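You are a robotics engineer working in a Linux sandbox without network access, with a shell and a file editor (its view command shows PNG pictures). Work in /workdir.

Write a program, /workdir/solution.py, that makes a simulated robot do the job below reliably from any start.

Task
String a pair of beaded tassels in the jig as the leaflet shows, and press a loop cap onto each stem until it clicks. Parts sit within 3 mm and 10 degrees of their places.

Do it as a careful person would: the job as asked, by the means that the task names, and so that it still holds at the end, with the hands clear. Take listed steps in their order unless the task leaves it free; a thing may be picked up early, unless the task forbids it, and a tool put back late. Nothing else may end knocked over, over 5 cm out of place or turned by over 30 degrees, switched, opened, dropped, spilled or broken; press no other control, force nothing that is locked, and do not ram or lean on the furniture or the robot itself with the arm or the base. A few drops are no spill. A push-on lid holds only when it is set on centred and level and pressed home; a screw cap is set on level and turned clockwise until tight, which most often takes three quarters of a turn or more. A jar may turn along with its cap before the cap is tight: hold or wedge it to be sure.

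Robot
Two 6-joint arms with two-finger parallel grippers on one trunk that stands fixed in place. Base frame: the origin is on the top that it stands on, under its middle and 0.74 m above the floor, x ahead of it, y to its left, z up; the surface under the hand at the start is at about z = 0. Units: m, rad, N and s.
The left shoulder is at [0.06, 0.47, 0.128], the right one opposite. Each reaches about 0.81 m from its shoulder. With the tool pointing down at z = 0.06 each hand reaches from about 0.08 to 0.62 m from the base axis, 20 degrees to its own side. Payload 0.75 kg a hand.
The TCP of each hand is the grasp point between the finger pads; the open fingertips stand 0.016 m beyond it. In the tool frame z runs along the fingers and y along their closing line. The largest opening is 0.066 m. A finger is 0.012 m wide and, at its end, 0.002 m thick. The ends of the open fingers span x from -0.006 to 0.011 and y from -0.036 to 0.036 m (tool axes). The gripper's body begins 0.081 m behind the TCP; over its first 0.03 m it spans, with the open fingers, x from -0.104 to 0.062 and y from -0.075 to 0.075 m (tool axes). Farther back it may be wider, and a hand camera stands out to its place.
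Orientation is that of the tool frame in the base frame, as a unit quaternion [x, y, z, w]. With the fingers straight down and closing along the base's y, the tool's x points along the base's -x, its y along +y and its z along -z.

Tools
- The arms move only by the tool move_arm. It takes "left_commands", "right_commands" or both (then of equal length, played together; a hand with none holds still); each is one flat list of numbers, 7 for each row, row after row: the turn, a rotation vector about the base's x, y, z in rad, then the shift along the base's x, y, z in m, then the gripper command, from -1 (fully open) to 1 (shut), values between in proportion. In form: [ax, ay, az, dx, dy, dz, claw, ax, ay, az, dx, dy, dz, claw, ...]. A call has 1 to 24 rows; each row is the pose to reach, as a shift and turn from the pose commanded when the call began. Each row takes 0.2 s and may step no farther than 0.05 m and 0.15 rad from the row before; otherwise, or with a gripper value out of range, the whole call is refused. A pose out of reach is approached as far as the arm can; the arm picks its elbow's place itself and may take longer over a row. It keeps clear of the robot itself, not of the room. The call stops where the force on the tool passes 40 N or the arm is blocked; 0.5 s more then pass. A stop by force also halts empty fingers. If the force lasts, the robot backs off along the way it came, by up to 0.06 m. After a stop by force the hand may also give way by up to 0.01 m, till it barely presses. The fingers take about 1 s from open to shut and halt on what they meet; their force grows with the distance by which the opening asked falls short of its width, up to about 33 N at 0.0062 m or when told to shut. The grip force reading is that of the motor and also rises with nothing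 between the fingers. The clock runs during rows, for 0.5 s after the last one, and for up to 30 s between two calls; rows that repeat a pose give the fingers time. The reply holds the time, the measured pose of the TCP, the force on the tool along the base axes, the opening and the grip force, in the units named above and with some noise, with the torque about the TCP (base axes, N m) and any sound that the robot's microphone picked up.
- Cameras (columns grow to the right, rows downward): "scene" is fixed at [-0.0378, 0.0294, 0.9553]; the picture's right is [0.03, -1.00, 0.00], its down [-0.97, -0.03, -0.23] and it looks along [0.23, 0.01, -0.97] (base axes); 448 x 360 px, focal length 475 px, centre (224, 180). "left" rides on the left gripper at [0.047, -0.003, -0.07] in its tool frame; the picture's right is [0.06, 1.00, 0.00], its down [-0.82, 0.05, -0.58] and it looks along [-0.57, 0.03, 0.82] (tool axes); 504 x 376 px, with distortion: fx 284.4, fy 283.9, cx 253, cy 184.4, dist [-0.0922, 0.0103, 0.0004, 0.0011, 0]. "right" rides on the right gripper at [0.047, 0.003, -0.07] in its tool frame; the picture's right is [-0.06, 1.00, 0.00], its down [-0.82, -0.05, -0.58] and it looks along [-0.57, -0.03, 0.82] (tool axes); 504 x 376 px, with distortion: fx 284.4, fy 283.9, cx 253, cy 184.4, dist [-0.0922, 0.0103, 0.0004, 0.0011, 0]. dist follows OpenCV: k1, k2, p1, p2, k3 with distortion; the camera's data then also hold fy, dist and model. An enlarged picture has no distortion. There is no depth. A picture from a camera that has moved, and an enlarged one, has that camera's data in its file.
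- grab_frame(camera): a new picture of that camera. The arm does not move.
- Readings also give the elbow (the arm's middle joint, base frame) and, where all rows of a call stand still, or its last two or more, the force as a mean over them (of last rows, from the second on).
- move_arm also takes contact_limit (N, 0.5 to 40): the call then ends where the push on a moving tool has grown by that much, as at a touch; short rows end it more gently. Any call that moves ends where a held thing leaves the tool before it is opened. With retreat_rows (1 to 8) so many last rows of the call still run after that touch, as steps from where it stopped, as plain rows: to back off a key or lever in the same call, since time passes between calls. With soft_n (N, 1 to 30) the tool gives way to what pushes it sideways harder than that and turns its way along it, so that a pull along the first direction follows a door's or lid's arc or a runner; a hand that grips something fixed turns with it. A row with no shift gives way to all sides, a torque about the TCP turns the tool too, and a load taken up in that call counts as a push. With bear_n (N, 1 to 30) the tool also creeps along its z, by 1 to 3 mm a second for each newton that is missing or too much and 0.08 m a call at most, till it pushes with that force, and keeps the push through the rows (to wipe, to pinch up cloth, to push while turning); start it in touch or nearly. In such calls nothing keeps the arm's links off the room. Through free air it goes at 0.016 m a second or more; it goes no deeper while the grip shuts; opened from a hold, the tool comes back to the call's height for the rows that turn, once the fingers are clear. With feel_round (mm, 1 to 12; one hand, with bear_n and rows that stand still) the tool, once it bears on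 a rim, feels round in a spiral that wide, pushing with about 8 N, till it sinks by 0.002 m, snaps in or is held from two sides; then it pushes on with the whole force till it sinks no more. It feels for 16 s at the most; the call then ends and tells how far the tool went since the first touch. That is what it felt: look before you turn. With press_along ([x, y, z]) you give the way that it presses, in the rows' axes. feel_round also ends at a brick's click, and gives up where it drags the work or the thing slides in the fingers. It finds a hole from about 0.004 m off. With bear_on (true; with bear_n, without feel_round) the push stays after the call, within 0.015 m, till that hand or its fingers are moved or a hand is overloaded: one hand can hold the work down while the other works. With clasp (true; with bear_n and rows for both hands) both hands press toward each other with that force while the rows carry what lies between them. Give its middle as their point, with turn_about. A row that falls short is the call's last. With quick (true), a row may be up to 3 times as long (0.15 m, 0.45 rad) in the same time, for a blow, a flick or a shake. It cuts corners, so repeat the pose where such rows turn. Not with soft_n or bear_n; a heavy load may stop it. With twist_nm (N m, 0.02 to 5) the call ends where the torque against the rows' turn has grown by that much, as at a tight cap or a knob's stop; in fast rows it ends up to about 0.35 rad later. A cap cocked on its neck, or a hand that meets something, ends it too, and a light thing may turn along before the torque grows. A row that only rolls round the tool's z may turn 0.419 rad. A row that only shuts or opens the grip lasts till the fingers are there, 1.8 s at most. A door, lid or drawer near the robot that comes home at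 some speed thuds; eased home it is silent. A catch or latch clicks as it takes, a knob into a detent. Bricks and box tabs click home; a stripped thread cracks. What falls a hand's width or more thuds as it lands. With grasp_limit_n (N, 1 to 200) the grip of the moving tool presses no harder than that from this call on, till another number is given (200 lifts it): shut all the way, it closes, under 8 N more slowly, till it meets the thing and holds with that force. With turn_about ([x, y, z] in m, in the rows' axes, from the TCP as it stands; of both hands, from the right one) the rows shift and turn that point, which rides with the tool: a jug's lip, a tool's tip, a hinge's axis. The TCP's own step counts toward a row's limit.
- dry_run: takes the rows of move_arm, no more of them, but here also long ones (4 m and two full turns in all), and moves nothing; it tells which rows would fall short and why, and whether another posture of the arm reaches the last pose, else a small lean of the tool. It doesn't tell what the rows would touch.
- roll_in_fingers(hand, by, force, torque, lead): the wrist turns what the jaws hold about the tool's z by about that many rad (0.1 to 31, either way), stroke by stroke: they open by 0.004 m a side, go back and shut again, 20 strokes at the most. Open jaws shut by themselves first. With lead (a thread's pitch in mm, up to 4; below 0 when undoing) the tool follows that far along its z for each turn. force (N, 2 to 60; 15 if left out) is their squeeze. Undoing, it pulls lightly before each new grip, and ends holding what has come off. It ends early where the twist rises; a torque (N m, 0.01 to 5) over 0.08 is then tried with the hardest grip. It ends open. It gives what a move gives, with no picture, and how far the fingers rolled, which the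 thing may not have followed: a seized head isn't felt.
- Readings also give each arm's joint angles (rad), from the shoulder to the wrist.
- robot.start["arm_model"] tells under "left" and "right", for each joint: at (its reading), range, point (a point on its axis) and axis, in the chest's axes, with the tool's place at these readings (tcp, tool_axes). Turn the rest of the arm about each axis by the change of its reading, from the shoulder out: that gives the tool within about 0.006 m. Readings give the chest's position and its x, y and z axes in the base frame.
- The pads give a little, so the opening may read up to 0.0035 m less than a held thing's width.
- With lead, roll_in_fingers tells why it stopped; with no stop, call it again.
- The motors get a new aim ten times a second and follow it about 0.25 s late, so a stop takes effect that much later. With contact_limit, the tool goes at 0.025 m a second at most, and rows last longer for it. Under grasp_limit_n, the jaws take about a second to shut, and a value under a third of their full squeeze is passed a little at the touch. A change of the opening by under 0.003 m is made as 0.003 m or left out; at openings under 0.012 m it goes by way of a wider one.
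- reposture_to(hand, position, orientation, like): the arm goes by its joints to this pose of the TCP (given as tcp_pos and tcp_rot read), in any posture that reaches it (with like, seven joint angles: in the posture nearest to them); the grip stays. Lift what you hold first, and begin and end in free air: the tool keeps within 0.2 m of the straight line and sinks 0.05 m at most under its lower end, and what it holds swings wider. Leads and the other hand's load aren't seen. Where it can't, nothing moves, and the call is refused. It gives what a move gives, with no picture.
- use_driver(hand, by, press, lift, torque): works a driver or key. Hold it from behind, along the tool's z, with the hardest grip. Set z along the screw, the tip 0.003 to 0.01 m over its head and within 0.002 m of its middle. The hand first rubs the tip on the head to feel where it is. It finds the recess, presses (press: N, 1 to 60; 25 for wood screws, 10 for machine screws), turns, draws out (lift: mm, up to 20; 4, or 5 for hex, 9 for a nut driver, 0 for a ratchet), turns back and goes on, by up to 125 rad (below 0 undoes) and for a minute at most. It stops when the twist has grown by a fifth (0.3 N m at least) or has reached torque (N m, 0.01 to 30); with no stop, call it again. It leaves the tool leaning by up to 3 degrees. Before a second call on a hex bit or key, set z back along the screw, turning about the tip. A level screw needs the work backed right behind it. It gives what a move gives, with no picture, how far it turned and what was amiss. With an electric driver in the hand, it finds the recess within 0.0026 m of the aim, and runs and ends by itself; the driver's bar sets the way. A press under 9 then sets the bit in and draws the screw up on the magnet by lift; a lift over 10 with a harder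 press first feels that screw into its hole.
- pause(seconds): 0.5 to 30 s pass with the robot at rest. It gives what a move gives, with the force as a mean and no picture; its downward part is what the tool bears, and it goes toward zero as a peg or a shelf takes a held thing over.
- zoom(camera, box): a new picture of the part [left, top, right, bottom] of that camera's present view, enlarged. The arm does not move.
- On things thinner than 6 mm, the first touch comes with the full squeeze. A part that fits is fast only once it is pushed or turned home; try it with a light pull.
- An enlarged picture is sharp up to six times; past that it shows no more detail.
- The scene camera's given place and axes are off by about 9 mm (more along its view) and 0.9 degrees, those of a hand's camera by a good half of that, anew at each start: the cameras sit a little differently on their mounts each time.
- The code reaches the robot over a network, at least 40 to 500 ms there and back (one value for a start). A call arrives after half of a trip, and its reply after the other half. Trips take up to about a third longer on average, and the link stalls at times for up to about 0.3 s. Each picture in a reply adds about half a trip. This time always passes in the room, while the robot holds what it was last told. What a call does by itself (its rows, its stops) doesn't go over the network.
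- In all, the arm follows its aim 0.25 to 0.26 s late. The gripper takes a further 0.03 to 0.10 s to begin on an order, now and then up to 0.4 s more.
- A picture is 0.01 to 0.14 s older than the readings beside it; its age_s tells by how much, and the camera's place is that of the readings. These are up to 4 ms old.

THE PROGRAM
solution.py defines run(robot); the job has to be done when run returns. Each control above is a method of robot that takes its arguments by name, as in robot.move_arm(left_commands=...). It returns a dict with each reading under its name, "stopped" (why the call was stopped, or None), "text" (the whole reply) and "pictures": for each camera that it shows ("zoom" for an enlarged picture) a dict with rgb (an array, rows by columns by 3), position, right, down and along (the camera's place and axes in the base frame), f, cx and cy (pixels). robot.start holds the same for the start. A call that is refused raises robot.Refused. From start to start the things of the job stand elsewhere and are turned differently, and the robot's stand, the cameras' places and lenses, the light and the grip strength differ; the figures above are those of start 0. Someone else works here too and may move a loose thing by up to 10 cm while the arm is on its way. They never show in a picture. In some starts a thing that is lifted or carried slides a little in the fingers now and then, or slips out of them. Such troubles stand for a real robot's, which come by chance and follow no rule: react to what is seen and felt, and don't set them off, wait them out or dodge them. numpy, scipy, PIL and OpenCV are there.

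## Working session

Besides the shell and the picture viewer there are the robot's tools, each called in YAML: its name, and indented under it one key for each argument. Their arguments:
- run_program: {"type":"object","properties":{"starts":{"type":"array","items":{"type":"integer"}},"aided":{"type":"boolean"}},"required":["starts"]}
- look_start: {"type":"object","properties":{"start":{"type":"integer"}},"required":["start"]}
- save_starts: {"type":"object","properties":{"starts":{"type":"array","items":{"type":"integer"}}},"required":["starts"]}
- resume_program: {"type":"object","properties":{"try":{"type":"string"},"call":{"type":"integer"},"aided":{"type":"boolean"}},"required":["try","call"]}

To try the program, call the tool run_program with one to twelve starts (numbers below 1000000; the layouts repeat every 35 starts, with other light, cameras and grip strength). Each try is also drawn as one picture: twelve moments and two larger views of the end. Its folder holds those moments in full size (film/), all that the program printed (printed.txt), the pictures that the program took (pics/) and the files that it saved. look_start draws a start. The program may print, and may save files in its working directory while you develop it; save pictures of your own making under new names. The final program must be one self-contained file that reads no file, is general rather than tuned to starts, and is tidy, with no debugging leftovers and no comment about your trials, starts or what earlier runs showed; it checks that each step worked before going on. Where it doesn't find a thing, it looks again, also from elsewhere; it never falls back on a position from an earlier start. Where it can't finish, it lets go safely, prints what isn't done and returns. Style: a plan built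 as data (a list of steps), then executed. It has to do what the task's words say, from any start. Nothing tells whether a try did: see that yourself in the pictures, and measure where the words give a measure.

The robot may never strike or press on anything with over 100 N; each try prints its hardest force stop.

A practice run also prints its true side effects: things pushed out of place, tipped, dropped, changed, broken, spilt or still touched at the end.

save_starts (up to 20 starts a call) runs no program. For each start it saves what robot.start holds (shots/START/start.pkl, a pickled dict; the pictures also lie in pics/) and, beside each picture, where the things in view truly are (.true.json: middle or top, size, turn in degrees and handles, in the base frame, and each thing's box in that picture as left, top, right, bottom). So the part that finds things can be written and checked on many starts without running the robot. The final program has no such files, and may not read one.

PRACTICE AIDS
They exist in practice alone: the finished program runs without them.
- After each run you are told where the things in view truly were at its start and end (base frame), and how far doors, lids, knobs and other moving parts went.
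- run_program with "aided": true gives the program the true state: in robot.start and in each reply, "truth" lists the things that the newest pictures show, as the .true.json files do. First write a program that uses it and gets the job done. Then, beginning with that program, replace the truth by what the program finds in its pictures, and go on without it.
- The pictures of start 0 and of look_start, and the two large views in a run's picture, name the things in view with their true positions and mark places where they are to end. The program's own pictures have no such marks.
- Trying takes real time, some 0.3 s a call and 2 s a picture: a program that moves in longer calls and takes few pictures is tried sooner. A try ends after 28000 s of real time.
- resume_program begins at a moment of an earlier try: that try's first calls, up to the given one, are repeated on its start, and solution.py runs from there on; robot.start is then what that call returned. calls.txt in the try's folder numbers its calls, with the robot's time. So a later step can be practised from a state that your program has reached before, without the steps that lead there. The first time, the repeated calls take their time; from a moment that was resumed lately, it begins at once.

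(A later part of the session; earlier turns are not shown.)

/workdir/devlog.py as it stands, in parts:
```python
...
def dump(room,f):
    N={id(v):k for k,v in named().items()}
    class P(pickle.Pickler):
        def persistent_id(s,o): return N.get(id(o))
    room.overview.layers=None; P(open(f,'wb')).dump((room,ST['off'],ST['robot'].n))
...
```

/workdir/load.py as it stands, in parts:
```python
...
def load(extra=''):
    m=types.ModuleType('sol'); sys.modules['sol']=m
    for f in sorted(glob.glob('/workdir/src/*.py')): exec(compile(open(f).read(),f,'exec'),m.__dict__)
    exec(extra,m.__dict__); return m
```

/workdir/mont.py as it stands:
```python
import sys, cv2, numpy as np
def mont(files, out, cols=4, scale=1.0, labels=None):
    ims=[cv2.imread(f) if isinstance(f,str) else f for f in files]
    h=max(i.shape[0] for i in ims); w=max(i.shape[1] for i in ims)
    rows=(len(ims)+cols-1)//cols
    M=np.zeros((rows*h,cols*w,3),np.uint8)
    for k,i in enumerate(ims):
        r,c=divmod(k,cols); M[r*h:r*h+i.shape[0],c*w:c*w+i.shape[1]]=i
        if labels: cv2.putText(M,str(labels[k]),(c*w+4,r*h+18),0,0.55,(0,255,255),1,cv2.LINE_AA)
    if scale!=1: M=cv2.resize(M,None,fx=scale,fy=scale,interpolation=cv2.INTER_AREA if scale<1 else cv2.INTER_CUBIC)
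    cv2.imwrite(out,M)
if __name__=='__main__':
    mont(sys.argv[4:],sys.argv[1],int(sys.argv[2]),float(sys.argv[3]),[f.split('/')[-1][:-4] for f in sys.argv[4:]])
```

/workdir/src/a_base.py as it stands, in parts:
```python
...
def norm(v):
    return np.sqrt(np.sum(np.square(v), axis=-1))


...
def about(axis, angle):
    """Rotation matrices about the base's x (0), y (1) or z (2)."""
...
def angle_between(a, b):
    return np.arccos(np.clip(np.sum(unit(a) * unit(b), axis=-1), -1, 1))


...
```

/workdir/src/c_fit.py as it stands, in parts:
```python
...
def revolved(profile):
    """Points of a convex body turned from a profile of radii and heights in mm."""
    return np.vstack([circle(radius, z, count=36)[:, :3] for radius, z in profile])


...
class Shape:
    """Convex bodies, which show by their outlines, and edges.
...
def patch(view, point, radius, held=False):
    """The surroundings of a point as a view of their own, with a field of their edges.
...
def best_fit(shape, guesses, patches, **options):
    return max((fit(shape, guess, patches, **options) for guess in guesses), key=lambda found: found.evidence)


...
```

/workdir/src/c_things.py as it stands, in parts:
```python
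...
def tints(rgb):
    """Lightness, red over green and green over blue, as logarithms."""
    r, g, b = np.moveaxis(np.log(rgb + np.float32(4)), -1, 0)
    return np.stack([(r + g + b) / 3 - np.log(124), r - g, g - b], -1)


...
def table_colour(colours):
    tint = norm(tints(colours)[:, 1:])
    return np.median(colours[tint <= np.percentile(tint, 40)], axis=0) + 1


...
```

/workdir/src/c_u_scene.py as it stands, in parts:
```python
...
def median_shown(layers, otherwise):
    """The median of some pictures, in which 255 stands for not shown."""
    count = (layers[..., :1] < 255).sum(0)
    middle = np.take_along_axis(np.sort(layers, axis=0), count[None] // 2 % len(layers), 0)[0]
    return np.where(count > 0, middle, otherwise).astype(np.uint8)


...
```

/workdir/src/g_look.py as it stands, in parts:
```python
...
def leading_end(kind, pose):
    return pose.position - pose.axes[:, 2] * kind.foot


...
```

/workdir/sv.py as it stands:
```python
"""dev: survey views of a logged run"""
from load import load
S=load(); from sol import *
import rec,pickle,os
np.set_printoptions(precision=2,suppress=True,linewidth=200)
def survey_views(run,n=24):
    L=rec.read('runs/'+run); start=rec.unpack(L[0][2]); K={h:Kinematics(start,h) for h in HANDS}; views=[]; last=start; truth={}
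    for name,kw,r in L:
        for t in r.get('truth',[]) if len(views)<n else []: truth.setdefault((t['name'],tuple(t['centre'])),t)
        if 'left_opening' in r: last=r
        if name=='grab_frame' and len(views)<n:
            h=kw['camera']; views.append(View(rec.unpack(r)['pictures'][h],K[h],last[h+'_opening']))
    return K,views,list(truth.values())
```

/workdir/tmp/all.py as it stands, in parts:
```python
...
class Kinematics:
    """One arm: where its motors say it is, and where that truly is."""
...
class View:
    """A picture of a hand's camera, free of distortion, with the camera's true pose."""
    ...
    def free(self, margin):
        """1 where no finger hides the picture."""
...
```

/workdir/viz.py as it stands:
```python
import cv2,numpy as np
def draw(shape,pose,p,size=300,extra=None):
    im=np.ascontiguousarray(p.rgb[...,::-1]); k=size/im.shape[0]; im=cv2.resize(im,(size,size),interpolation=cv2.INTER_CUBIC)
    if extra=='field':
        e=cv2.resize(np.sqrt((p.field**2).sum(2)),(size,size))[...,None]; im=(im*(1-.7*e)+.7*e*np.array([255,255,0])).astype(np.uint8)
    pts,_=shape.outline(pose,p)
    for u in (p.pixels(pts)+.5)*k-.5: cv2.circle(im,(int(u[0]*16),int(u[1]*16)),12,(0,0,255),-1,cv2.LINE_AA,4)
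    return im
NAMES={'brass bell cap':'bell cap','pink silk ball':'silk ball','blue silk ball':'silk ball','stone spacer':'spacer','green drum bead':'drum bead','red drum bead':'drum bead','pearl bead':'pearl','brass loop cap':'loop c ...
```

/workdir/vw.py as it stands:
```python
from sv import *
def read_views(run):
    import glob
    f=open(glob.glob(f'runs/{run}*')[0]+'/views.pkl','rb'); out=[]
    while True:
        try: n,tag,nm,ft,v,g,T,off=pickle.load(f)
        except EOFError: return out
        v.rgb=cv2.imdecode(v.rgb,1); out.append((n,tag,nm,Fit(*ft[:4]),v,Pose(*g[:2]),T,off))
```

View /workdir/tmp/m.png

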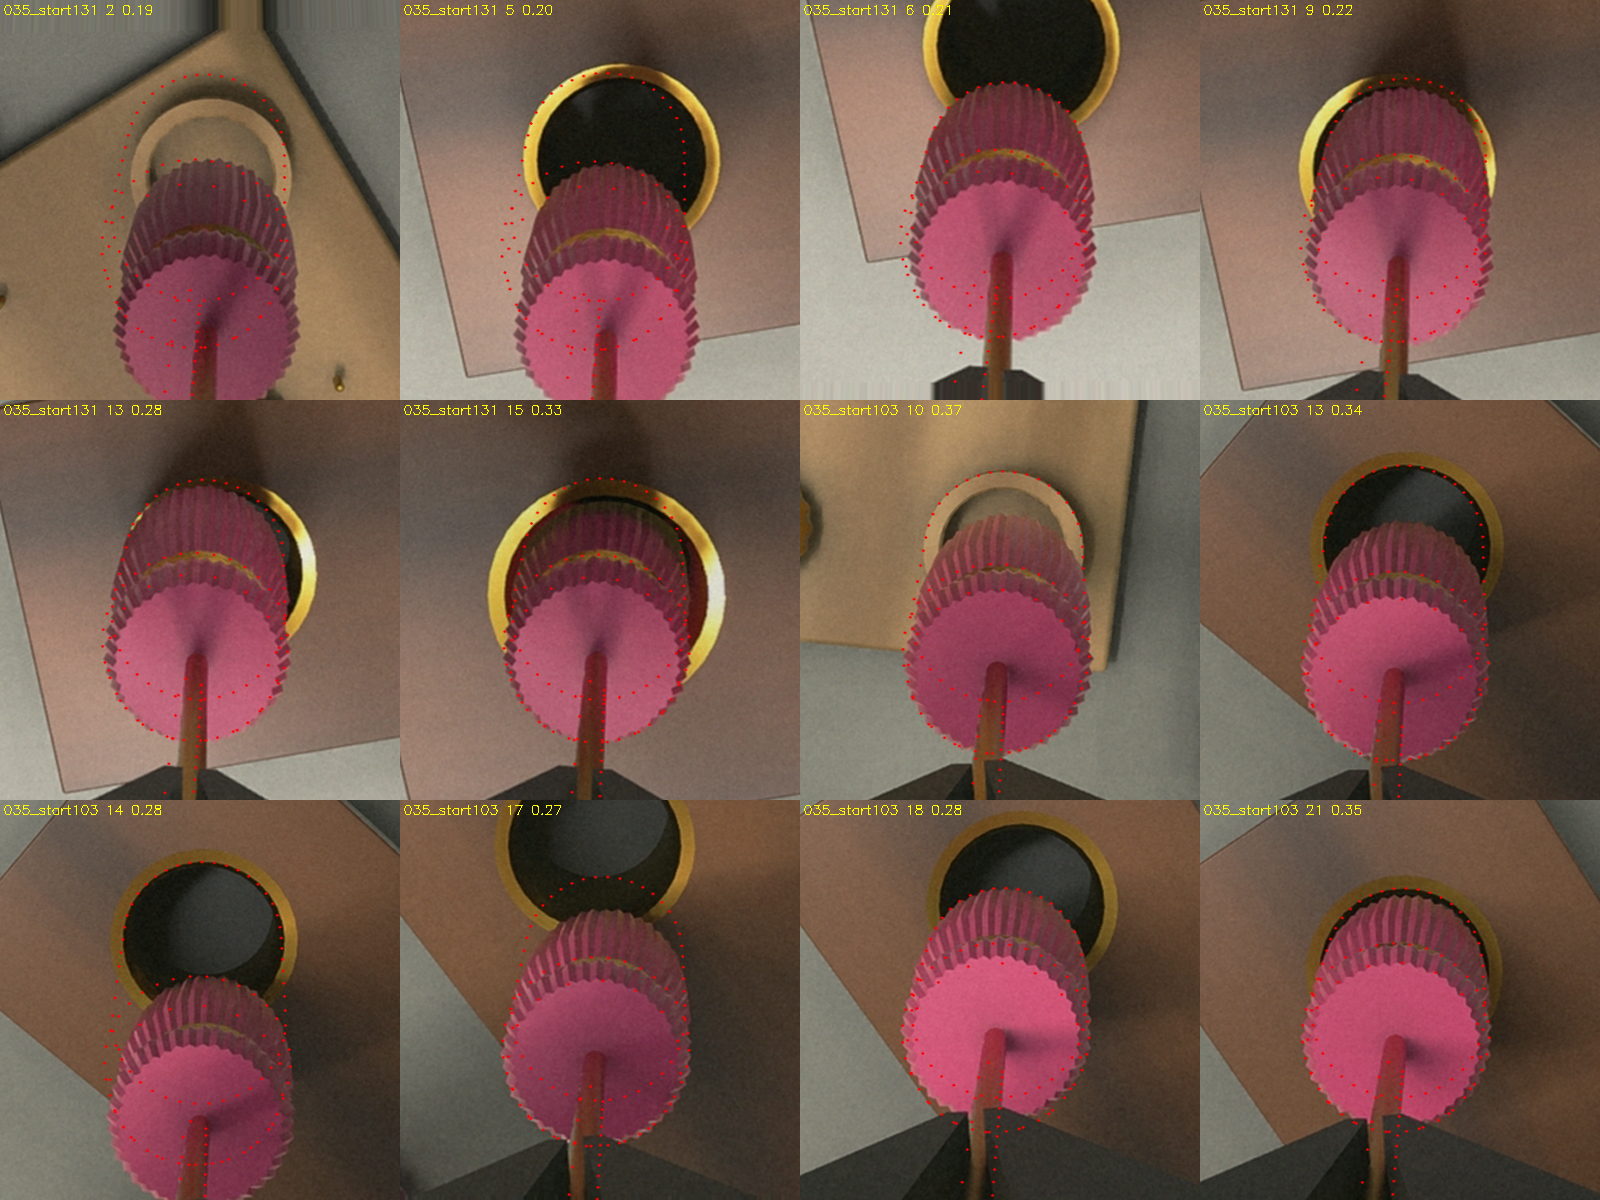

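```bash
cd /workdir && cat > tmp/ttas.py <<'E'
from vw import *
from viz import draw
from mont import mont
import glob,sys
def pinkness(view,grey):
    tint=tints(view.rgb*(120/grey)); return tint[...,1]-tint[...,2]
ims=[]
for d in sorted(glob.glob('runs/03[56]*')):
    run=d[5:]; s=int(run.split('start')[1]); st=pickle.load(open(f'shots/{s}/start.pkl','rb'))
    grey={}
    for h in HANDS:
        k=Kinematics(st,h); c=View(st['pictures'][h],k,0.066); grey[k.shoulder[1]>0]=table_colour(c.rgb[c.free(3*MM)>0][::37].astype(float))
    L=[(n,f,v,g) for n,tag,nm,f,v,g,T,off in read_views(run) if tag=='held' and nm=='tassel']
    pickle.dump([(n,tuple(f),v,tuple(g),grey[v.kinematics.shoulder[1]>0]) for n,f,v,g in L],open(f'tmp/cal/{run}.tas','wb'))
    for n,f,v,g in (L[0],L[-1]) if len(ims)<48 else ():
        p=patch(v,f.position,0.026); pk=pinkness(p,grey[v.kinematics.shoulder[1]>0])
        im=np.ascontiguousarray(p.rgb[...,::-1])
        for th,col in ((0.35,(0,255,0)),(0.6,(255,255,0))):
            m=np.uint8(cv2.GaussianBlur(np.float32(pk>th),(0,0),2)>0.5)
            cv2.drawContours(im,cv2.findContours(m,cv2.RETR_LIST,cv2.CHAIN_APPROX_NONE)[0],-1,col,1)
        im=cv2.resize(im,(240,240),interpolation=cv2.INTER_AREA); cv2.putText(im,f'{run[4:]} {n}',(3,14),0,.45,(0,255,255),1); ims.append(im)
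mont(ims,'tmp/m.png',8)
E
export PYTHONPATH=.:tmp:$PYTHONPATH; python3 tmp/ttas.py
```

```text
(no output)
```

View /workdir/tmp/m.png

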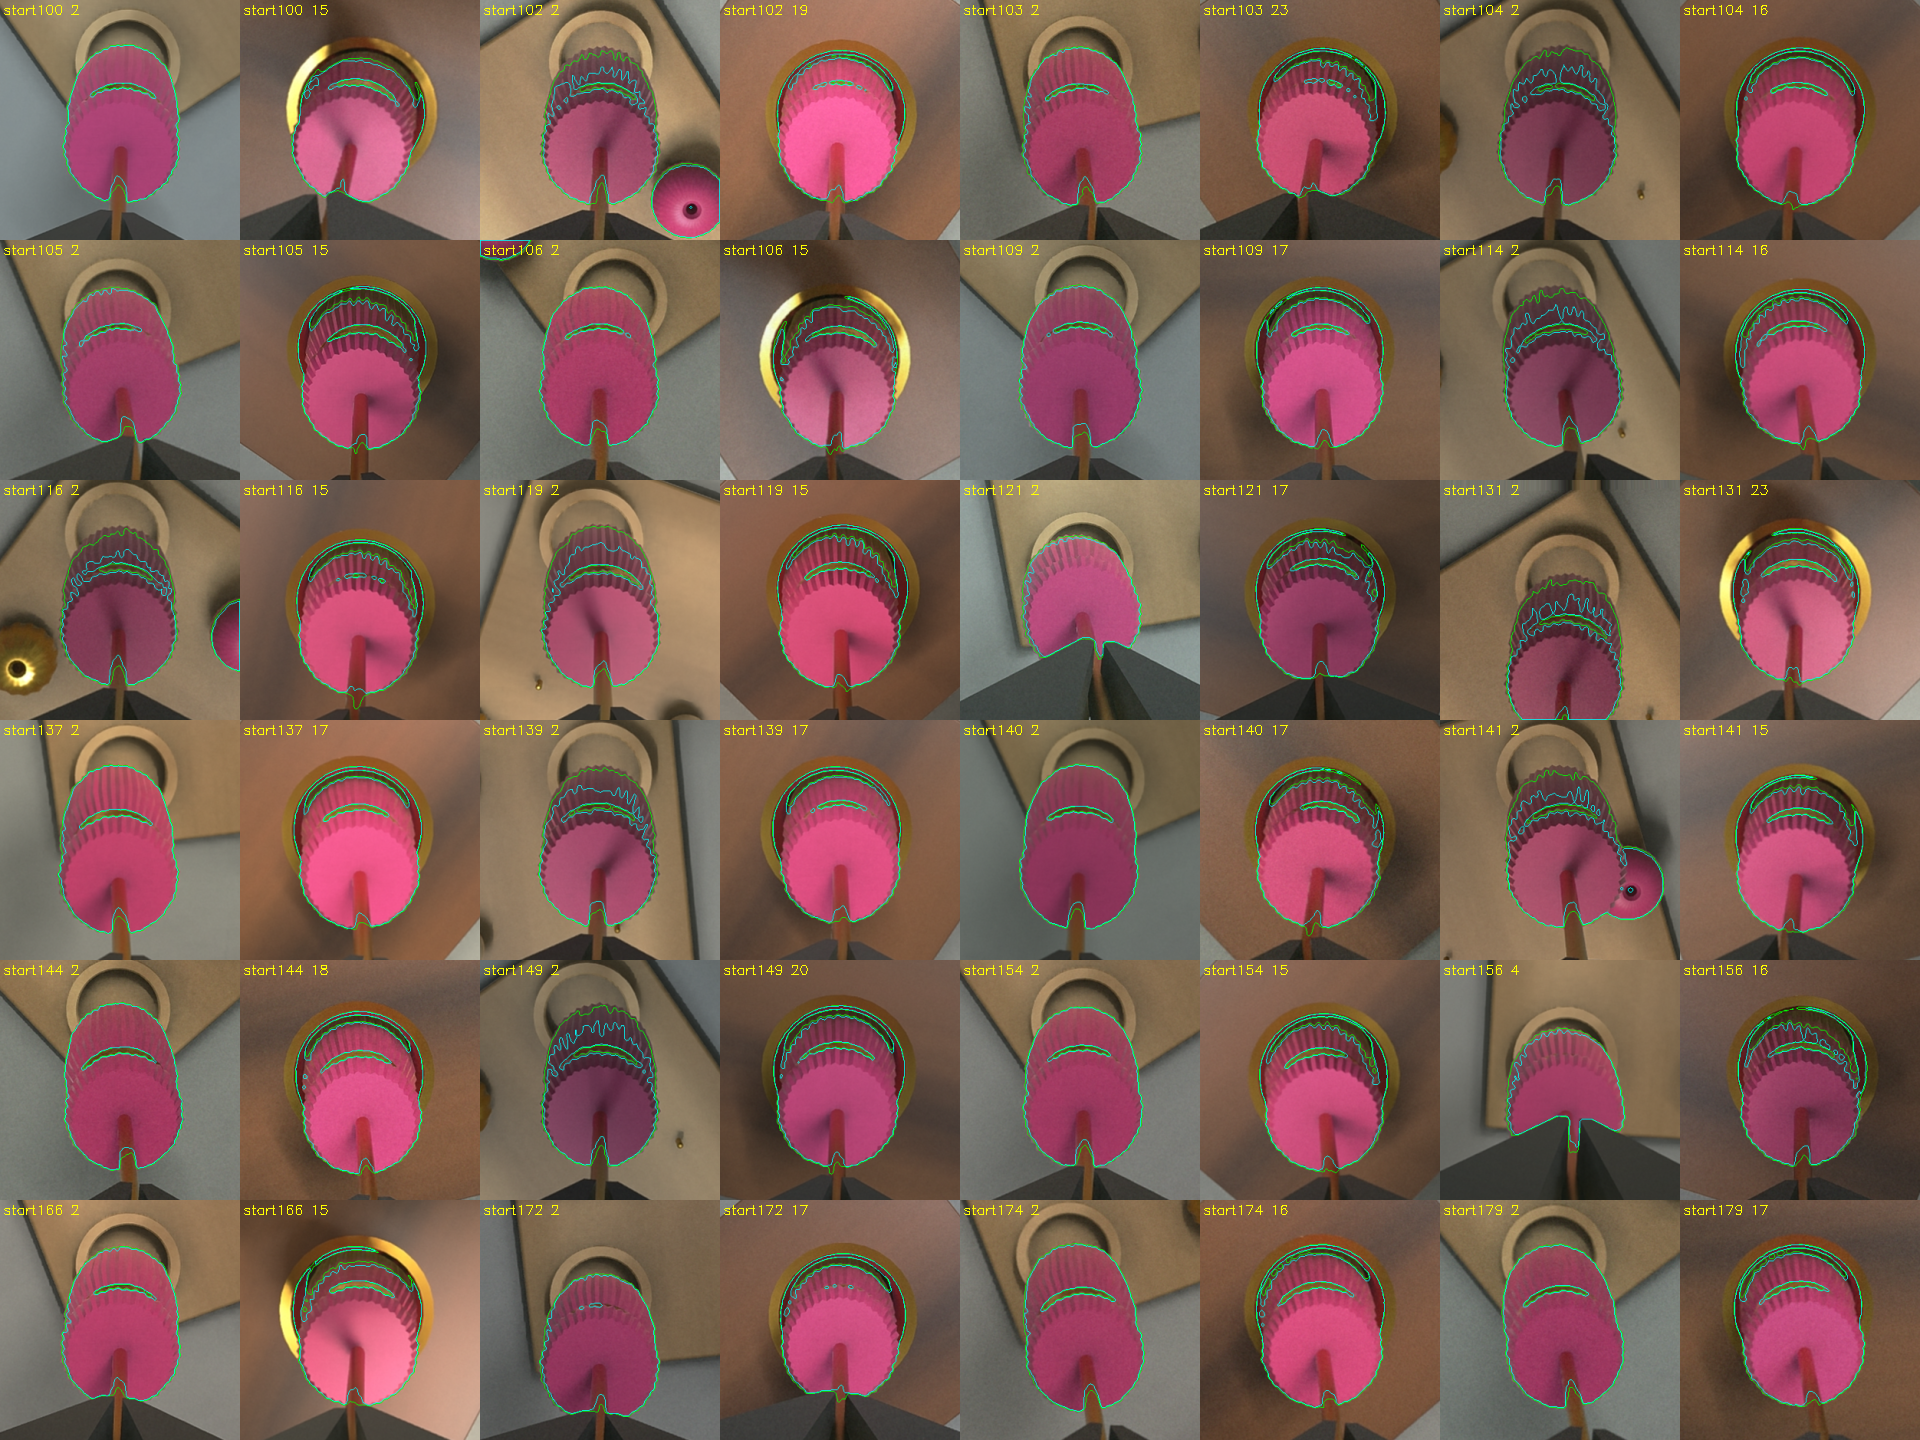

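```bash
cd /workdir && cat > tmp/ttas2.py <<'E'
from vw import *
from viz import draw
from mont import mont
import glob,sys
TH=float(sys.argv[1])
BODY=Shape([np.vstack(TASSEL.bodies[:2])])
def silhouette(view,grey):
    tint,view=tints(view.rgb*(120/grey)),copy.copy(view)
    pink=np.uint8(cv2.GaussianBlur(tint[...,1]-tint[...,2],(0,0),1)>TH)
    pink=cv2.morphologyEx(pink,cv2.MORPH_CLOSE,cv2.getStructuringElement(cv2.MORPH_ELLIPSE,(21,21)))
    view.rgb=cv2.GaussianBlur(np.dstack([100+50*pink]*3),(0,0),1.5)
    return view
kind=KINDS['tassel']
def measure(v,held,grey):
    patches=[patch(silhouette(v,grey),held.position,0.04)]
    options={"leeway":([1.5*MM,0.5*MM,MM],[0.7*DEG,3*DEG,DEG]),"pivot":kind.hold}
    guesses=[Pose(held.position+X*shift+(held.axes-axes)[:,2]*kind.hold,axes) for shift in (-2*MM,2*MM) for axes in about(1,np.arange(-14,15,2)*DEG)@held.axes]
    found,other=fit(BODY,held,patches,**options),best_fit(BODY,guesses,patches,**options)
    if other.evidence > found.evidence + 2 + min(angle_between(other.axes[:, 2], held.axes[:, 2]) / (5 * DEG), 3): found=other
    return found
ims=[]
for fn in sorted(glob.glob('tmp/cal/*.tas'))[int(sys.argv[2])::2]:
    L=pickle.load(open(fn,'rb')); last=None; lastold=None; out=''
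    for n,f,v,g,grey in L:
        f=Fit(*f); g=Pose(*g)
        fresh=lastold is None or norm(g.position-lastold.position)>1e-6
        if fresh: out+='\n   '
        new=measure(v,g if fresh else last,grey); last=Pose(*new[:2]); lastold=f
        e0,e1=leading_end(kind,f)*1e3,leading_end(kind,new)*1e3
        out+=f' #{n} {new.score:.2f} ({e1[0]:.1f},{e1[1]:.1f},{e1[2]:.0f})[{e0[0]-e1[0]:+.1f}]'
        im=draw(BODY,new,patch(v,new.position,0.026),200); cv2.putText(im,f'{fn[17:20]} {n} {new.score:.2f}',(3,14),0,.45,(0,255,255),1); ims.append(im)
    print(fn[8:-4],out,flush=True)
mont(ims[:60],f'tmp/m{sys.argv[2]}.png',10)
E
export PYTHONPATH=.:tmp:$PYTHONPATH OMP_NUM_THREADS=1; time (python3 tmp/ttas2.py 0.28 0 > tmp/s1.txt 2>&1 & python3 tmp/ttas2.py 0.28 1 > tmp/s2.txt 2>&1; wait); cat tmp/s1.txt tmp/s2.txt
```

```text
035_start100 
    #2 0.64 (-6.7,0.6,124)[-0.3] #5 0.69 (-6.1,0.8,122)[-0.7] #6 0.45 (-5.8,1.1,122)[-1.2] #7 0.36 (-8.1,1.7,122)[-0.9]
    #10 0.62 (-8.5,-0.4,124)[+0.3] #13 0.66 (-7.6,0.2,123)[+0.1] #14 0.36 (-6.9,1.0,123)[-0.6] #15 0.28 (-11.6,-0.4,123)[+2.3]
035_start103 
    #2 0.68 (-7.2,0.4,124)[-0.6] #5 0.67 (-6.5,0.3,121)[+0.3] #6 0.41 (-4.8,-0.1,121)[-1.2] #7 0.37 (-6.2,-0.1,121)[-1.0]
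    #10 0.64 (-7.0,-0.5,127)[+7.6] #13 0.59 (-6.3,-0.5,125)[+9.0] #14 0.57 (-9.8,-0.2,124)[+19.1] #17 0.57 (-9.7,-0.2,124)[+5.0] #18 0.59 (-10.6,-0.7,124)[-0.6] #21 0.61 (-10.5,-0.5,123)[+0.5] #22 0.41 (-8.2,-0.7,124)[-1.6] #23 0.35 (-9.9,-0.2,125)[-1.1]
035_start105 
    #2 0.62 (-8.2,-0.3,126)[-0.5] #5 0.64 (-7.3,-0.7,123)[-1.4] #6 0.42 (-7.4,-1.2,122)[-1.0] #7 0.32 (-10.0,-0.8,123)[-0.9]
    #10 0.58 (-6.9,-0.2,123)[-0.2] #13 0.65 (-6.4,-0.1,121)[+0.6] #14 0.39 (-5.7,0.2,121)[-0.5] #15 0.36 (-7.7,0.3,120)[-0.1]
035_start109 
    #2 0.57 (-5.5,0.5,123)[-0.9] #5 0.62 (-4.9,0.3,121)[-1.1] #6 0.42 (-4.1,0.2,120)[-0.9] #7 0.37 (-6.1,0.3,120)[-0.9]
    #12 0.61 (-4.3,0.5,123)[-0.3] #15 0.61 (-3.7,0.4,121)[-0.8] #16 0.47 (-1.3,0.2,120)[-1.8] #17 0.40 (-2.9,0.1,120)[-0.7]
035_start116 
    #2 0.58 (-9.5,-0.1,125)[+0.7] #5 0.61 (-8.3,-0.3,123)[-0.5] #6 0.43 (-8.7,-0.5,123)[-1.2] #7 0.35 (-10.7,-0.2,123)[-0.5]
    #10 0.62 (-4.7,-0.2,124)[-0.0] #13 0.61 (-3.8,-0.4,122)[-0.1] #14 0.47 (-1.8,-0.3,121)[-1.9] #15 0.39 (-3.4,-0.3,121)[+1.9]
035_start121 
    #2 0.54 (-25.3,0.8,123)[+0.0] #5 0.53 (-24.6,0.6,121)[-0.5] #6 0.41 (-22.3,0.7,121)[-1.7] #7 0.29 (-22.9,0.6,121)[-1.2]
    #12 0.63 (-8.3,-0.5,124)[+0.1] #15 0.62 (-7.8,-0.3,122)[-0.3] #16 0.42 (-6.8,-0.3,122)[-0.7] #17 0.35 (-9.0,-0.3,122)[-0.5]
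036_start137 
    #2 0.58 (-8.1,0.2,124)[-0.6] #5 0.61 (-7.5,-0.3,121)[+0.8] #6 0.45 (-5.9,-0.5,121)[-1.5] #7 0.34 (-8.4,-0.6,121)[-3.1]
    #10 0.57 (-26.1,-0.5,121)[+4.8]
    #12 0.65 (-6.9,-0.5,125)[-0.5] #15 0.62 (-6.1,-0.4,123)[-0.8] #16 0.45 (-5.1,-0.4,122)[-1.9] #17 0.35 (-7.2,-0.2,122)[-0.9]
036_start140 
    #2 0.61 (-7.3,0.2,123)[-0.5] #5 0.60 (-6.5,-0.0,121)[-1.0] #6 0.45 (-6.0,0.7,121)[-1.1] #7 0.35 (-8.4,0.4,121)[+2.3]
    #12 0.61 (-5.6,-0.6,122)[-0.1] #15 0.62 (-4.9,-0.5,120)[+0.4] #16 0.43 (-3.1,-1.1,119)[-1.8] #17 0.37 (-5.6,-1.0,119)[-0.7]
036_start144 
    #2 0.62 (-7.7,0.1,123)[-0.5] #5 0.67 (-6.9,0.2,121)[-0.7] #6 0.44 (-5.9,0.3,120)[-1.7] #7 0.36 (-8.5,0.4,120)[-0.6]
    #13 0.58 (-6.7,0.6,126)[-0.2] #16 0.61 (-5.9,0.4,124)[-1.0] #17 0.43 (-4.1,0.4,123)[-1.3] #18 0.39 (-6.7,0.4,123)[+1.9]
036_start154 
    #2 0.60 (-7.6,-0.9,122)[-0.7] #5 0.60 (-7.2,-0.8,121)[-0.9] #6 0.45 (-6.0,-0.7,120)[-1.3] #7 0.32 (-8.5,-0.5,121)[+1.9]
    #10 0.66 (-7.4,-0.1,124)[-0.1] #13 0.60 (-6.5,0.0,121)[-0.4] #14 0.44 (-5.3,-0.1,120)[-0.8] #15 0.34 (-7.9,0.2,120)[+2.0]
036_start166 
    #2 0.58 (-7.8,-0.4,123)[-0.5] #5 0.65 (-7.0,-0.3,121)[+0.6] #6 0.36 (-6.2,-0.1,120)[-1.1] #7 0.33 (-8.2,-0.2,121)[-0.8]
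    #10 0.61 (-6.2,-0.3,124)[-0.0] #13 0.62 (-5.6,-0.2,122)[-0.4] #14 0.38 (-5.2,0.7,121)[-0.2] #15 0.32 (-8.2,1.1,121)[+1.9]
036_start174 
    #2 0.65 (-8.6,-0.2,123)[-0.4] #5 0.64 (-7.6,-0.2,121)[-1.3] #6 0.46 (-6.0,-0.6,120)[-2.2] #7 0.40 (-9.3,-0.2,120)[-1.3]
    #11 0.63 (-8.2,-0.2,124)[-0.5] #14 0.64 (-7.2,-0.2,121)[+0.6] #15 0.44 (-6.4,0.3,121)[-1.0] #16 0.35 (-9.5,0.9,121)[-1.1]
035_start102 
    #2 0.54 (-6.9,0.3,126)[+0.5] #5 0.58 (-5.8,0.5,124)[-0.3] #6 0.37 (-4.3,1.2,123)[-1.2] #7 0.37 (-7.2,1.1,124)[-0.3]
    #11 0.56 (-16.6,-0.4,123)[+7.4]
    #14 0.62 (-5.6,0.5,125)[-0.5] #17 0.65 (-4.7,0.5,123)[-1.1] #18 0.45 (-4.3,1.2,122)[-1.4] #19 0.39 (-6.0,1.2,123)[-1.0]
035_start104 
    #2 0.61 (-6.6,-0.6,126)[+0.3] #5 0.60 (-5.7,-0.3,124)[-0.3] #6 0.41 (-3.4,-1.2,123)[-1.2] #7 0.38 (-6.1,-1.1,123)[-0.3]
    #11 0.64 (-6.7,-0.3,124)[-0.6] #14 0.67 (-5.7,-0.3,121)[+0.7] #15 0.42 (-4.3,-0.3,120)[-2.0] #16 0.35 (-6.6,-0.2,121)[-1.1]
035_start106 
    #2 0.58 (-6.2,0.8,125)[-0.4] #5 0.66 (-5.3,0.6,123)[+1.6] #6 0.47 (-2.6,1.0,122)[-2.0] #7 0.39 (-4.8,1.2,122)[-0.9]
    #10 0.61 (-8.1,-0.3,124)[+0.3] #13 0.66 (-7.4,-0.2,123)[+1.3] #14 0.38 (-8.4,-0.1,123)[+4.1] #15 0.44 (-10.3,0.3,123)[+3.9]
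035_start114 
    #2 0.59 (-7.5,1.0,123)[+0.7] #5 0.58 (-6.3,0.6,121)[-0.3] #6 0.41 (-5.1,1.0,121)[-1.9] #7 0.38 (-8.0,1.4,122)[-0.0]
    #11 0.60 (-6.4,0.7,126)[-0.2] #14 0.57 (-5.7,0.5,124)[-0.4] #15 0.43 (-5.3,0.6,122)[-1.0] #16 0.36 (-7.8,1.0,122)[-0.1]
035_start119 
    #2 0.59 (-7.9,-0.0,125)[+0.5] #5 0.61 (-6.7,-0.2,122)[-0.5] #6 0.42 (-6.7,-0.2,122)[-0.5] #7 0.36 (-9.1,0.1,122)[-0.7]
    #10 0.63 (-5.5,-0.5,123)[-0.5] #13 0.59 (-4.7,-0.6,120)[-1.3] #14 0.44 (-3.6,-0.6,119)[-2.0] #15 0.35 (-5.6,-0.4,119)[-1.6]
035_start131 
    #2 0.57 (-6.3,0.3,126)[+14.6] #5 0.54 (-5.5,0.5,125)[+15.0] #6 0.58 (-5.4,0.4,125)[-0.3] #9 0.61 (-5.0,0.5,124)[+0.7] #10 0.59 (-4.9,0.4,122)[-1.2] #13 0.55 (-4.7,0.7,121)[+0.2] #14 0.36 (-3.0,1.2,121)[-1.5] #15 0.37 (-7.5,0.0,121)[+2.9]
    #18 0.62 (-7.8,0.1,125)[-0.0] #21 0.66 (-7.0,0.1,124)[+1.4] #22 0.36 (-5.7,0.2,123)[-1.1] #23 0.37 (-9.0,-0.5,123)[-0.6]
036_start139 
    #2 0.62 (-6.5,0.7,124)[+0.3] #5 0.64 (-5.8,0.5,122)[-0.0] #6 0.43 (-3.1,2.0,121)[-1.9] #7 0.38 (-5.6,2.5,121)[-0.2]
    #12 0.63 (-4.1,0.4,123)[-0.6] #15 0.65 (-3.3,0.3,120)[-1.1] #16 0.43 (-1.4,-0.1,120)[-2.4] #17 0.39 (-3.9,-0.4,120)[-1.6]
036_start141 
    #2 0.52 (-5.2,0.1,127)[+0.5] #5 0.67 (-4.1,0.0,125)[-0.2] #6 0.40 (-1.6,0.0,124)[-2.3] #7 0.34 (-8.4,0.3,124)[+4.1]
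    #10 0.66 (-7.2,-0.1,123)[+0.0] #13 0.59 (-6.6,0.3,122)[-0.5] #14 0.41 (-7.3,0.9,121)[+1.1] #15 0.34 (-10.2,2.2,119)[+4.9]
036_start149 
    #2 0.63 (-9.7,0.0,128)[+0.2] #5 0.58 (-8.8,-0.0,126)[+0.5] #6 0.69 (-8.5,0.0,126)[+0.5] #9 0.63 (-8.7,0.1,126)[+1.1] #10 0.41 (-7.3,-0.5,125)[-1.5] #11 0.31 (-10.4,-0.8,125)[-0.8]
    #15 0.59 (-6.8,0.2,122)[-0.4] #18 0.59 (-6.1,0.1,119)[+0.6] #19 0.44 (-6.0,-0.4,117)[-1.4] #20 0.38 (-7.2,-0.3,117)[-1.4]
036_start156 
    #4 0.58 (-28.7,0.9,121)[+2.8] #7 0.53 (-28.4,0.3,120)[+2.6] #8 0.47 (-24.8,-0.8,120)[-1.8]
    #11 0.60 (-6.5,-0.5,126)[+0.2] #14 0.62 (-6.0,-0.4,124)[-0.1] #15 0.41 (-4.2,-0.5,124)[-1.2] #16 0.36 (-6.0,0.1,124)[-0.4]
036_start172 
    #2 0.62 (-6.6,-0.1,124)[+6.6] #5 0.62 (-6.1,-0.1,122)[-0.8] #6 0.41 (-5.4,0.4,122)[-0.8] #7 0.36 (-7.4,0.2,123)[-0.1]
    #10 0.55 (-26.6,-0.0,121)[-0.1]
    #12 0.67 (-5.7,-0.1,121)[-0.2] #15 0.66 (-5.3,-0.2,120)[+0.6] #16 0.43 (-4.5,0.0,120)[-0.2] #17 0.34 (-5.0,0.1,121)[-0.0]
036_start179 
    #2 0.60 (-6.0,0.2,125)[-0.5] #5 0.65 (-4.9,0.2,122)[-1.2] #6 0.43 (-4.2,-0.1,121)[-1.9] #7 0.36 (-6.4,0.6,122)[-1.1]
    #12 0.58 (-4.7,0.5,125)[-0.9] #15 0.55 (-3.7,0.4,123)[+1.2] #16 0.46 (-1.5,0.4,122)[-2.6] #17 0.40 (-4.4,0.8,122)[-1.7]
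real	0m44.314s
user	1m21.368s
sys	0m3.093s
```

```bash
cd /workdir && cat > tmp/ttas3.py <<'E'
from vw import *
from viz import draw
from mont import mont
import glob,sys
def silhouette(view,grey,TH=0.28):
    tint,view=tints(view.rgb*(120/grey)),copy.copy(view)
    pink=np.uint8(cv2.GaussianBlur(tint[...,1]-tint[...,2],(0,0),1)>TH)
    pink=cv2.morphologyEx(pink,cv2.MORPH_CLOSE,cv2.getStructuringElement(cv2.MORPH_ELLIPSE,(21,21)))
    view.rgb=cv2.GaussianBlur(np.dstack([100+50*pink]*3),(0,0),1.5)
    return view
kind=KINDS['tassel']
D=[]
for fn in sorted(glob.glob('tmp/cal/*.tas')):
    L=pickle.load(open(fn,'rb')); lastold=None
    for i,(n,f,v,g,grey) in enumerate(L):
        f=Fit(*f); g=Pose(*g)
        fresh=lastold is None or norm(g.position-lastold.position)>1e-6; lastold=f
        if fresh:
            D.append((g,[patch(silhouette(v,grey),g.position,0.04)],v))
BODY=Shape([np.vstack(TASSEL.bodies[:2])])
options={"leeway":([1.5*MM,0.5*MM,.1*MM],[0.7*DEG,3*DEG,DEG]),"pivot":kind.hold}
F=[]
for held,patches,v in D:
    guesses=[Pose(held.position+X*shift+(held.axes-axes)[:,2]*kind.hold,axes) for shift in (0,) for axes in about(1,np.arange(-6,7,2)*DEG)@held.axes]
    F.append(best_fit(BODY,guesses,patches,**options))
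for prof in ([(13,-31),(11.3,24.4),(10,31.2)],[(13,-31),(11.6,24.4),(10.3,31.2)],[(13,-31),(11.8,24.4),(10.3,31.2)],[(13,-31),(11.8,24.4),(10.6,31.2)],[(13,-31),(12,24.4),(10.3,31.2)],[(13,-31),(12.5,0),(11.7,24.4),(10.3,31.2)],[(13,-31),(12.8,0),(11.7,24.4),(10.3,31.2)],[(13.3,-31),(11.7,24.4),(10.3,31.2)]):
    B=Shape([revolved(prof)]); R=[]
    for (held,patches,v),f in zip(D,F):
        a=fit(B,f,patches,leeway=([1.5*MM,0.5*MM,6*MM],[0.7*DEG,3*DEG,DEG]),pivot=kind.hold)
        b=fit(B,f,patches,**options)
        R.append([(a.position-held.position)[2]*1e3,a.score,b.score,*((b.position+b.axes[:,2]*kind.hold)-(held.position+held.axes[:,2]*kind.hold))[:2]*1e3,leading_end(kind,b)[0]*1e3])
    print(prof,np.median(R,0),np.std(R,0))
B=Shape([revolved([(13,-31),(11.7,24.4),(10.3,31.2)])])
ims=[]
for (held,patches,v),f in list(zip(D,F))[::4][:12]:
    b=fit(B,f,patches,**options); ims.append(draw(B,b,patch(v,b.position,0.023),450))
mont(ims,'tmp/m.png',4)
E
export PYTHONPATH=.:tmp:$PYTHONPATH OMP_NUM_THREADS=1; python3 tmp/ttas3.py
```

```text
[(13, -31), (11.3, 24.4), (10, 31.2)] [-2.18  0.62  0.58  0.24 -0.01 -7.11] [1.   0.03 0.03 1.1  0.78 5.54]
[(13, -31), (11.6, 24.4), (10.3, 31.2)] [ 0.03  0.59  0.59  0.96 -0.02 -7.16] [1.13 0.04 0.04 0.96 0.78 5.53]
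[(13, -31), (11.8, 24.4), (10.3, 31.2)] [ 1.34  0.58  0.57  1.02 -0.03 -7.17] [1.44 0.03 0.04 0.91 0.77 5.54]
[(13, -31), (11.8, 24.4), (10.6, 31.2)] [ 1.38  0.59  0.59  1.79 -0.   -7.18] [1.3  0.04 0.04 0.92 0.81 5.54]
[(13, -31), (12, 24.4), (10.3, 31.2)] [ 2.19  0.55  0.54  1.2   0.   -7.18] [1.68 0.03 0.05 0.89 0.77 5.55]
[(13, -31), (12.5, 0), (11.7, 24.4), (10.3, 31.2)] [ 1.49  0.63  0.62  0.91  0.01 -7.19] [1.11 0.03 0.04 0.94 0.79 5.54]
[(13, -31), (12.8, 0), (11.7, 24.4), (10.3, 31.2)] [ 2.8   0.65  0.59  0.86 -0.01 -7.26] [1.17 0.04 0.05 1.05 0.79 5.54]
[(13.3, -31), (11.7, 24.4), (10.3, 31.2)] [ 1.73  0.63  0.6   1.38 -0.02 -7.58] [1.03 0.04 0.04 0.95 0.78 5.52]
```

View /workdir/tmp/m.png

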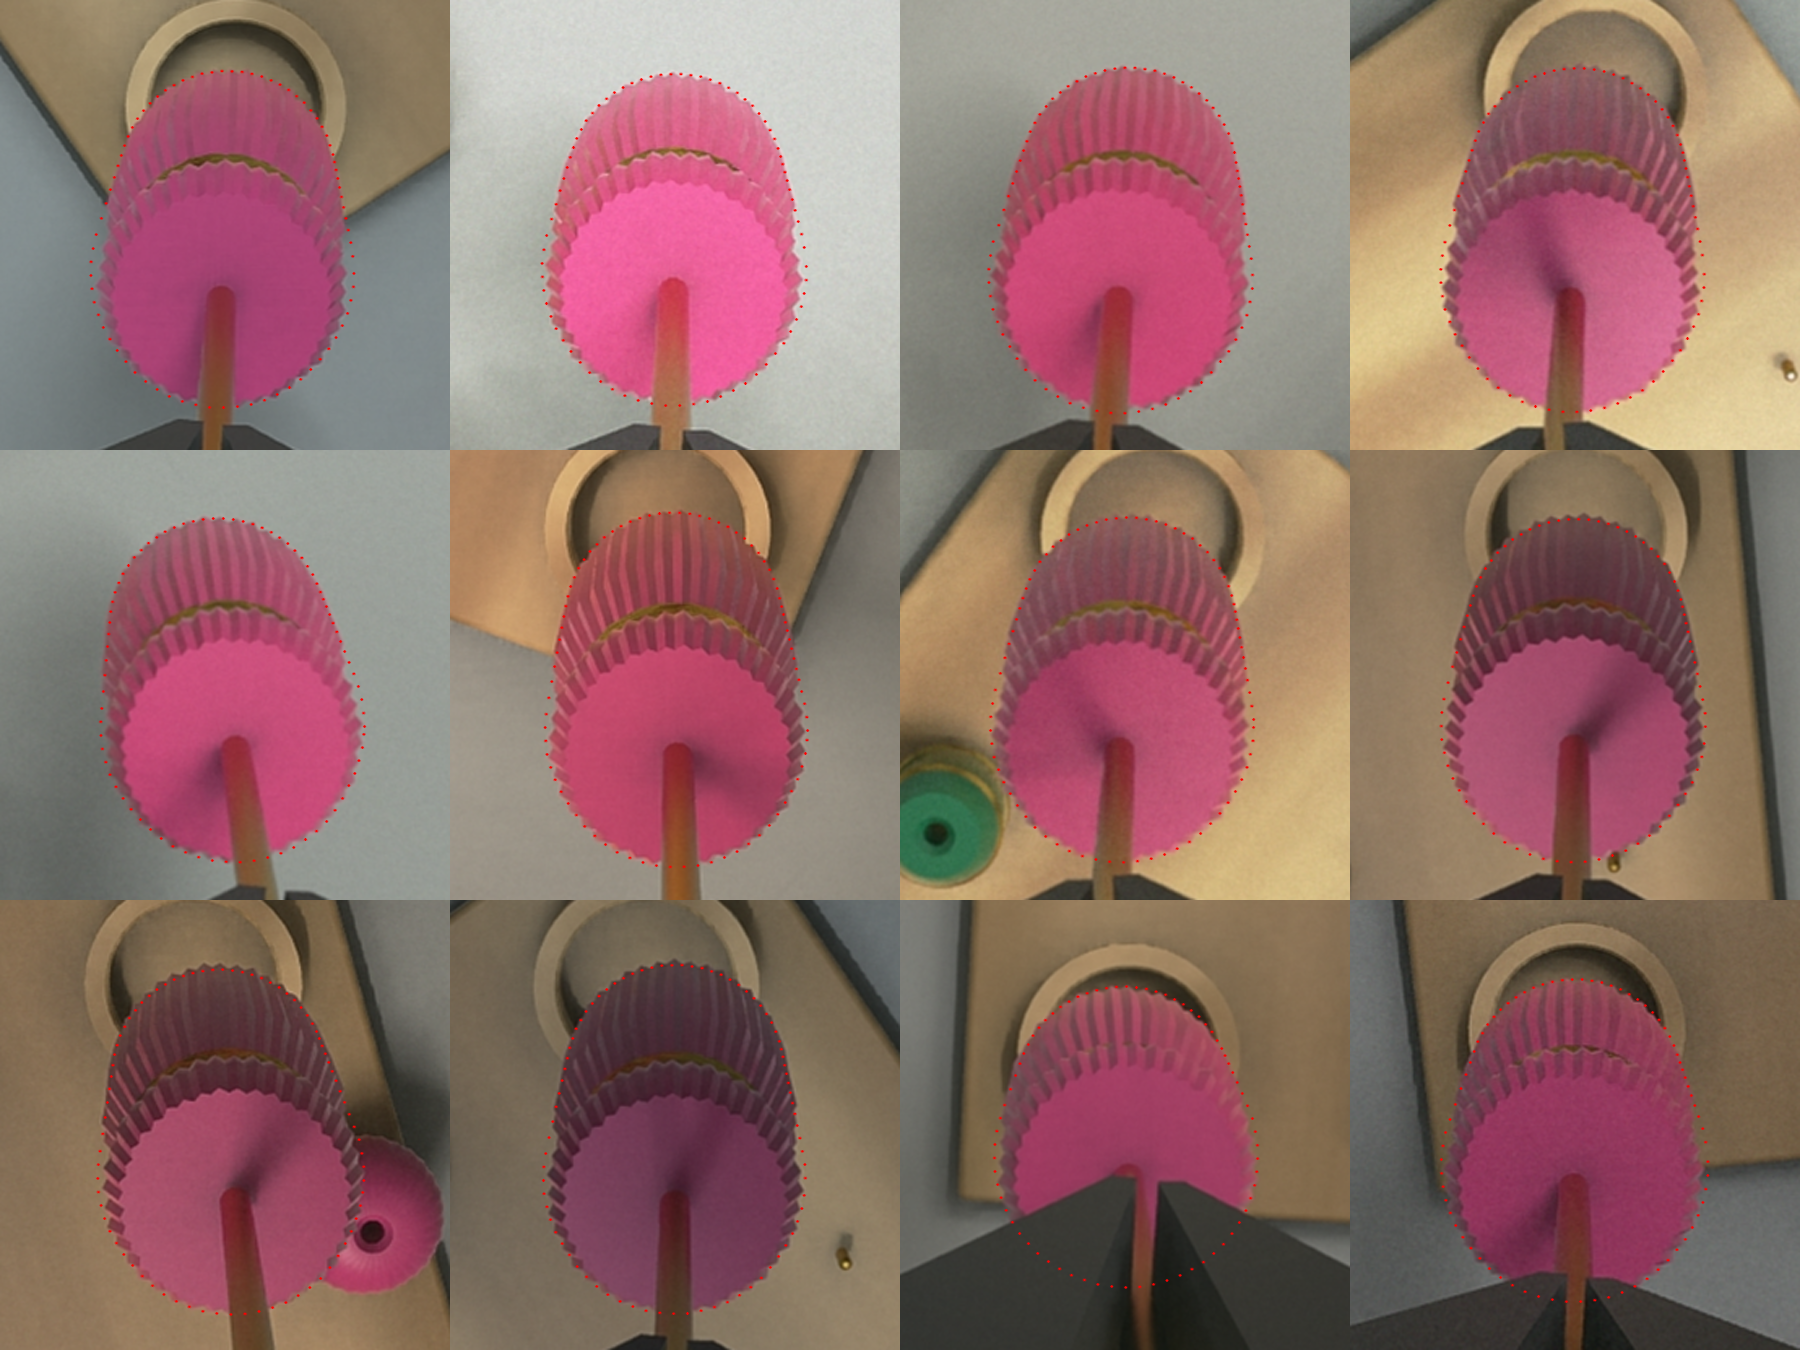

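```bash
cd /workdir && cat > tmp/ttas2.py <<'E'
from vw import *
from viz import draw
from mont import mont
import glob,sys
TH=0.28; CL=int(sys.argv[1])
BODY=Shape([revolved([(13, -31), (12.4, 0), (11.5, 24.4), (10.2, 31.2)] if CL else [(12.7,-31),(12.2,0),(11.3,24.4),(10,31.2)])])
def silhouette(view,grey):
    tint,view=tints(view.rgb*(120/grey)),copy.copy(view)
    pink=np.uint8(cv2.GaussianBlur(tint[...,1]-tint[...,2],(0,0),1)>TH)
    if CL: pink=cv2.morphologyEx(pink,cv2.MORPH_CLOSE,cv2.getStructuringElement(cv2.MORPH_ELLIPSE,(CL,CL)))
    view.rgb=cv2.GaussianBlur(np.dstack([100+50*pink]*3),(0,0),1.5 if CL else 2.5)
    return view
kind=KINDS['tassel']
def measure(v,held,grey):
    patches=[patch(silhouette(v,grey),held.position,0.04)]
    options={"leeway":([1.5*MM,0.5*MM,MM],[0.7*DEG,3*DEG,DEG]),"pivot":kind.hold}
    guesses=[Pose(held.position+X*shift+(held.axes-axes)[:,2]*kind.hold,axes) for shift in (-2*MM,2*MM) for axes in about(1,np.arange(-14,15,2)*DEG)@held.axes]
    found,other=fit(BODY,held,patches,**options),best_fit(BODY,guesses,patches,**options)
    if other.evidence > found.evidence + 2 + min(angle_between(other.axes[:, 2], held.axes[:, 2]) / (5 * DEG), 3): found=other
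    return found
R=[]
for fn in sorted(glob.glob('tmp/cal/*.tas')):
    L=pickle.load(open(fn,'rb')); last=None; lastold=None
    for n,f,v,g,grey in L:
        f=Fit(*f); g=Pose(*g)
        fresh=lastold is None or norm(g.position-lastold.position)>1e-6
        if fresh: R.append([np.r_[leading_end(kind,g)*1e3,0,0]])
        new=measure(v,g if fresh else last,grey); last=Pose(*new[:2]); lastold=f
        R[-1].append(np.r_[leading_end(kind,new)*1e3,new.score,np.arctan2(new.axes[0,2],-new.axes[2,2])/DEG])
R=np.array([r for r in R if len(r)==5]); print(CL,len(R))
for a,b in ((0,1),(1,2),(2,3),(2,4)):
    d=R[:,b]-R[:,a]; print(a,b,'mean',d.mean(0),'sd',d.std(0),'min',d.min(0),'max',d.max(0),'score',R[:,b,3].min(),R[:,b,3].mean())
E
export PYTHONPATH=.:tmp:$PYTHONPATH OMP_NUM_THREADS=1; time (python3 tmp/ttas2.py 0 > tmp/s1.txt 2>&1 & python3 tmp/ttas2.py 9 > tmp/s2.txt 2>&1; wait; python3 tmp/ttas2.py 21 >> tmp/s2.txt); cat tmp/s1.txt tmp/s2.txt
```

```text
0 44
0 1 mean [-0.28  0.07 -1.22  0.6   5.66] sd [1.2  1.02 0.54 0.03 1.42] min [-3.58 -2.53 -2.27  0.5   4.76] max [ 1.74  2.48  0.05  0.66 14.77] score 0.5028851729717566 0.5979851791939486
1 2 mean [ 0.74 -0.04 -1.86 -0.01 -0.12] sd [0.18 0.2  0.42 0.04 0.24] min [ 0.43 -0.47 -2.64 -0.1  -0.76] max [ 1.17  0.38 -0.49  0.09  0.36] score 0.512663176796024 0.5902272728518687
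2 3 mean [ 0.   -0.04 -0.49 -0.15  0.11] sd [1.79 0.48 0.41 0.05 1.73] min [-9.36 -1.04 -1.6  -0.24 -2.32] max [ 2.07  0.71  0.49 -0.07  9.4 ] score 0.3664711892825134 0.4376555791348485
2 4 mean [-2.01  0.06 -0.38 -0.19  1.91] sd [2.09 0.58 0.62 0.05 1.97] min [-10.59  -1.42  -1.59  -0.28  -1.74] max [ 1.41  1.14  0.97 -0.05  9.88] score 0.33066904379307077 0.39645658534584705
9 44
0 1 mean [-0.92  0.09 -0.06  0.62  6.  ] sd [1.2  1.   0.58 0.02 1.34] min [-4.13 -2.48 -1.22  0.54  5.06] max [ 1.09  2.45  1.38  0.65 14.51] score 0.5395285959918757 0.6222873542312587
1 2 mean [ 0.64 -0.03 -1.2  -0.   -0.3 ] sd [0.2  0.2  0.44 0.03 0.26] min [ 0.33 -0.48 -1.98 -0.06 -1.  ] max [1.19 0.46 0.24 0.1  0.4 ] score 0.565364859125099 0.6200239942237836
2 3 mean [ 1.15  0.05 -0.33 -0.21 -0.97] sd [0.79 0.43 0.27 0.05 0.66] min [-1.08 -0.88 -0.88 -0.32 -2.33] max [ 2.8   0.96  0.23 -0.09  0.83] score 0.3277339242958825 0.4149907664110078
2 4 mean [-1.36  0.09 -0.17 -0.26  1.22] sd [1.17 0.57 0.54 0.05 1.02] min [-4.26 -1.06 -1.85 -0.36 -1.02] max [ 1.98  1.35  1.04 -0.15  3.81] score 0.29626438895591 0.3558543661459352
21 44
0 1 mean [-0.9   0.08 -0.05  0.64  5.98] sd [1.21 1.   0.6  0.03 1.4 ] min [-4.09 -2.46 -1.26  0.55  5.11] max [ 1.13  2.43  1.38  0.69 14.89] score 0.5473294899099295 0.6430595006537408
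1 2 mean [ 0.65 -0.02 -1.28 -0.   -0.28] sd [0.2  0.21 0.43 0.03 0.24] min [ 0.29 -0.49 -2.29 -0.07 -1.03] max [1.2  0.46 0.12 0.09 0.31] score 0.5931285436499663 0.6419815351499736
2 3 mean [ 1.29  0.03 -0.4  -0.22 -1.08] sd [0.8  0.52 0.32 0.04 0.63] min [-0.49 -1.11 -1.03 -0.33 -2.41] max [ 2.78  1.46  0.3  -0.15 -0.01] score 0.3536760969503328 0.4213654882724254
2 4 mean [-1.26  0.09 -0.17 -0.29  1.12] sd [1.16 0.68 0.53 0.04 0.99] min [-4.52 -2.34 -1.05 -0.39 -1.54] max [ 1.69  2.06  1.02 -0.2   3.94] score 0.28560088551435153 0.3527162865713558
real	2m30.458s
user	3m34.985s
sys	0m8.144s
```

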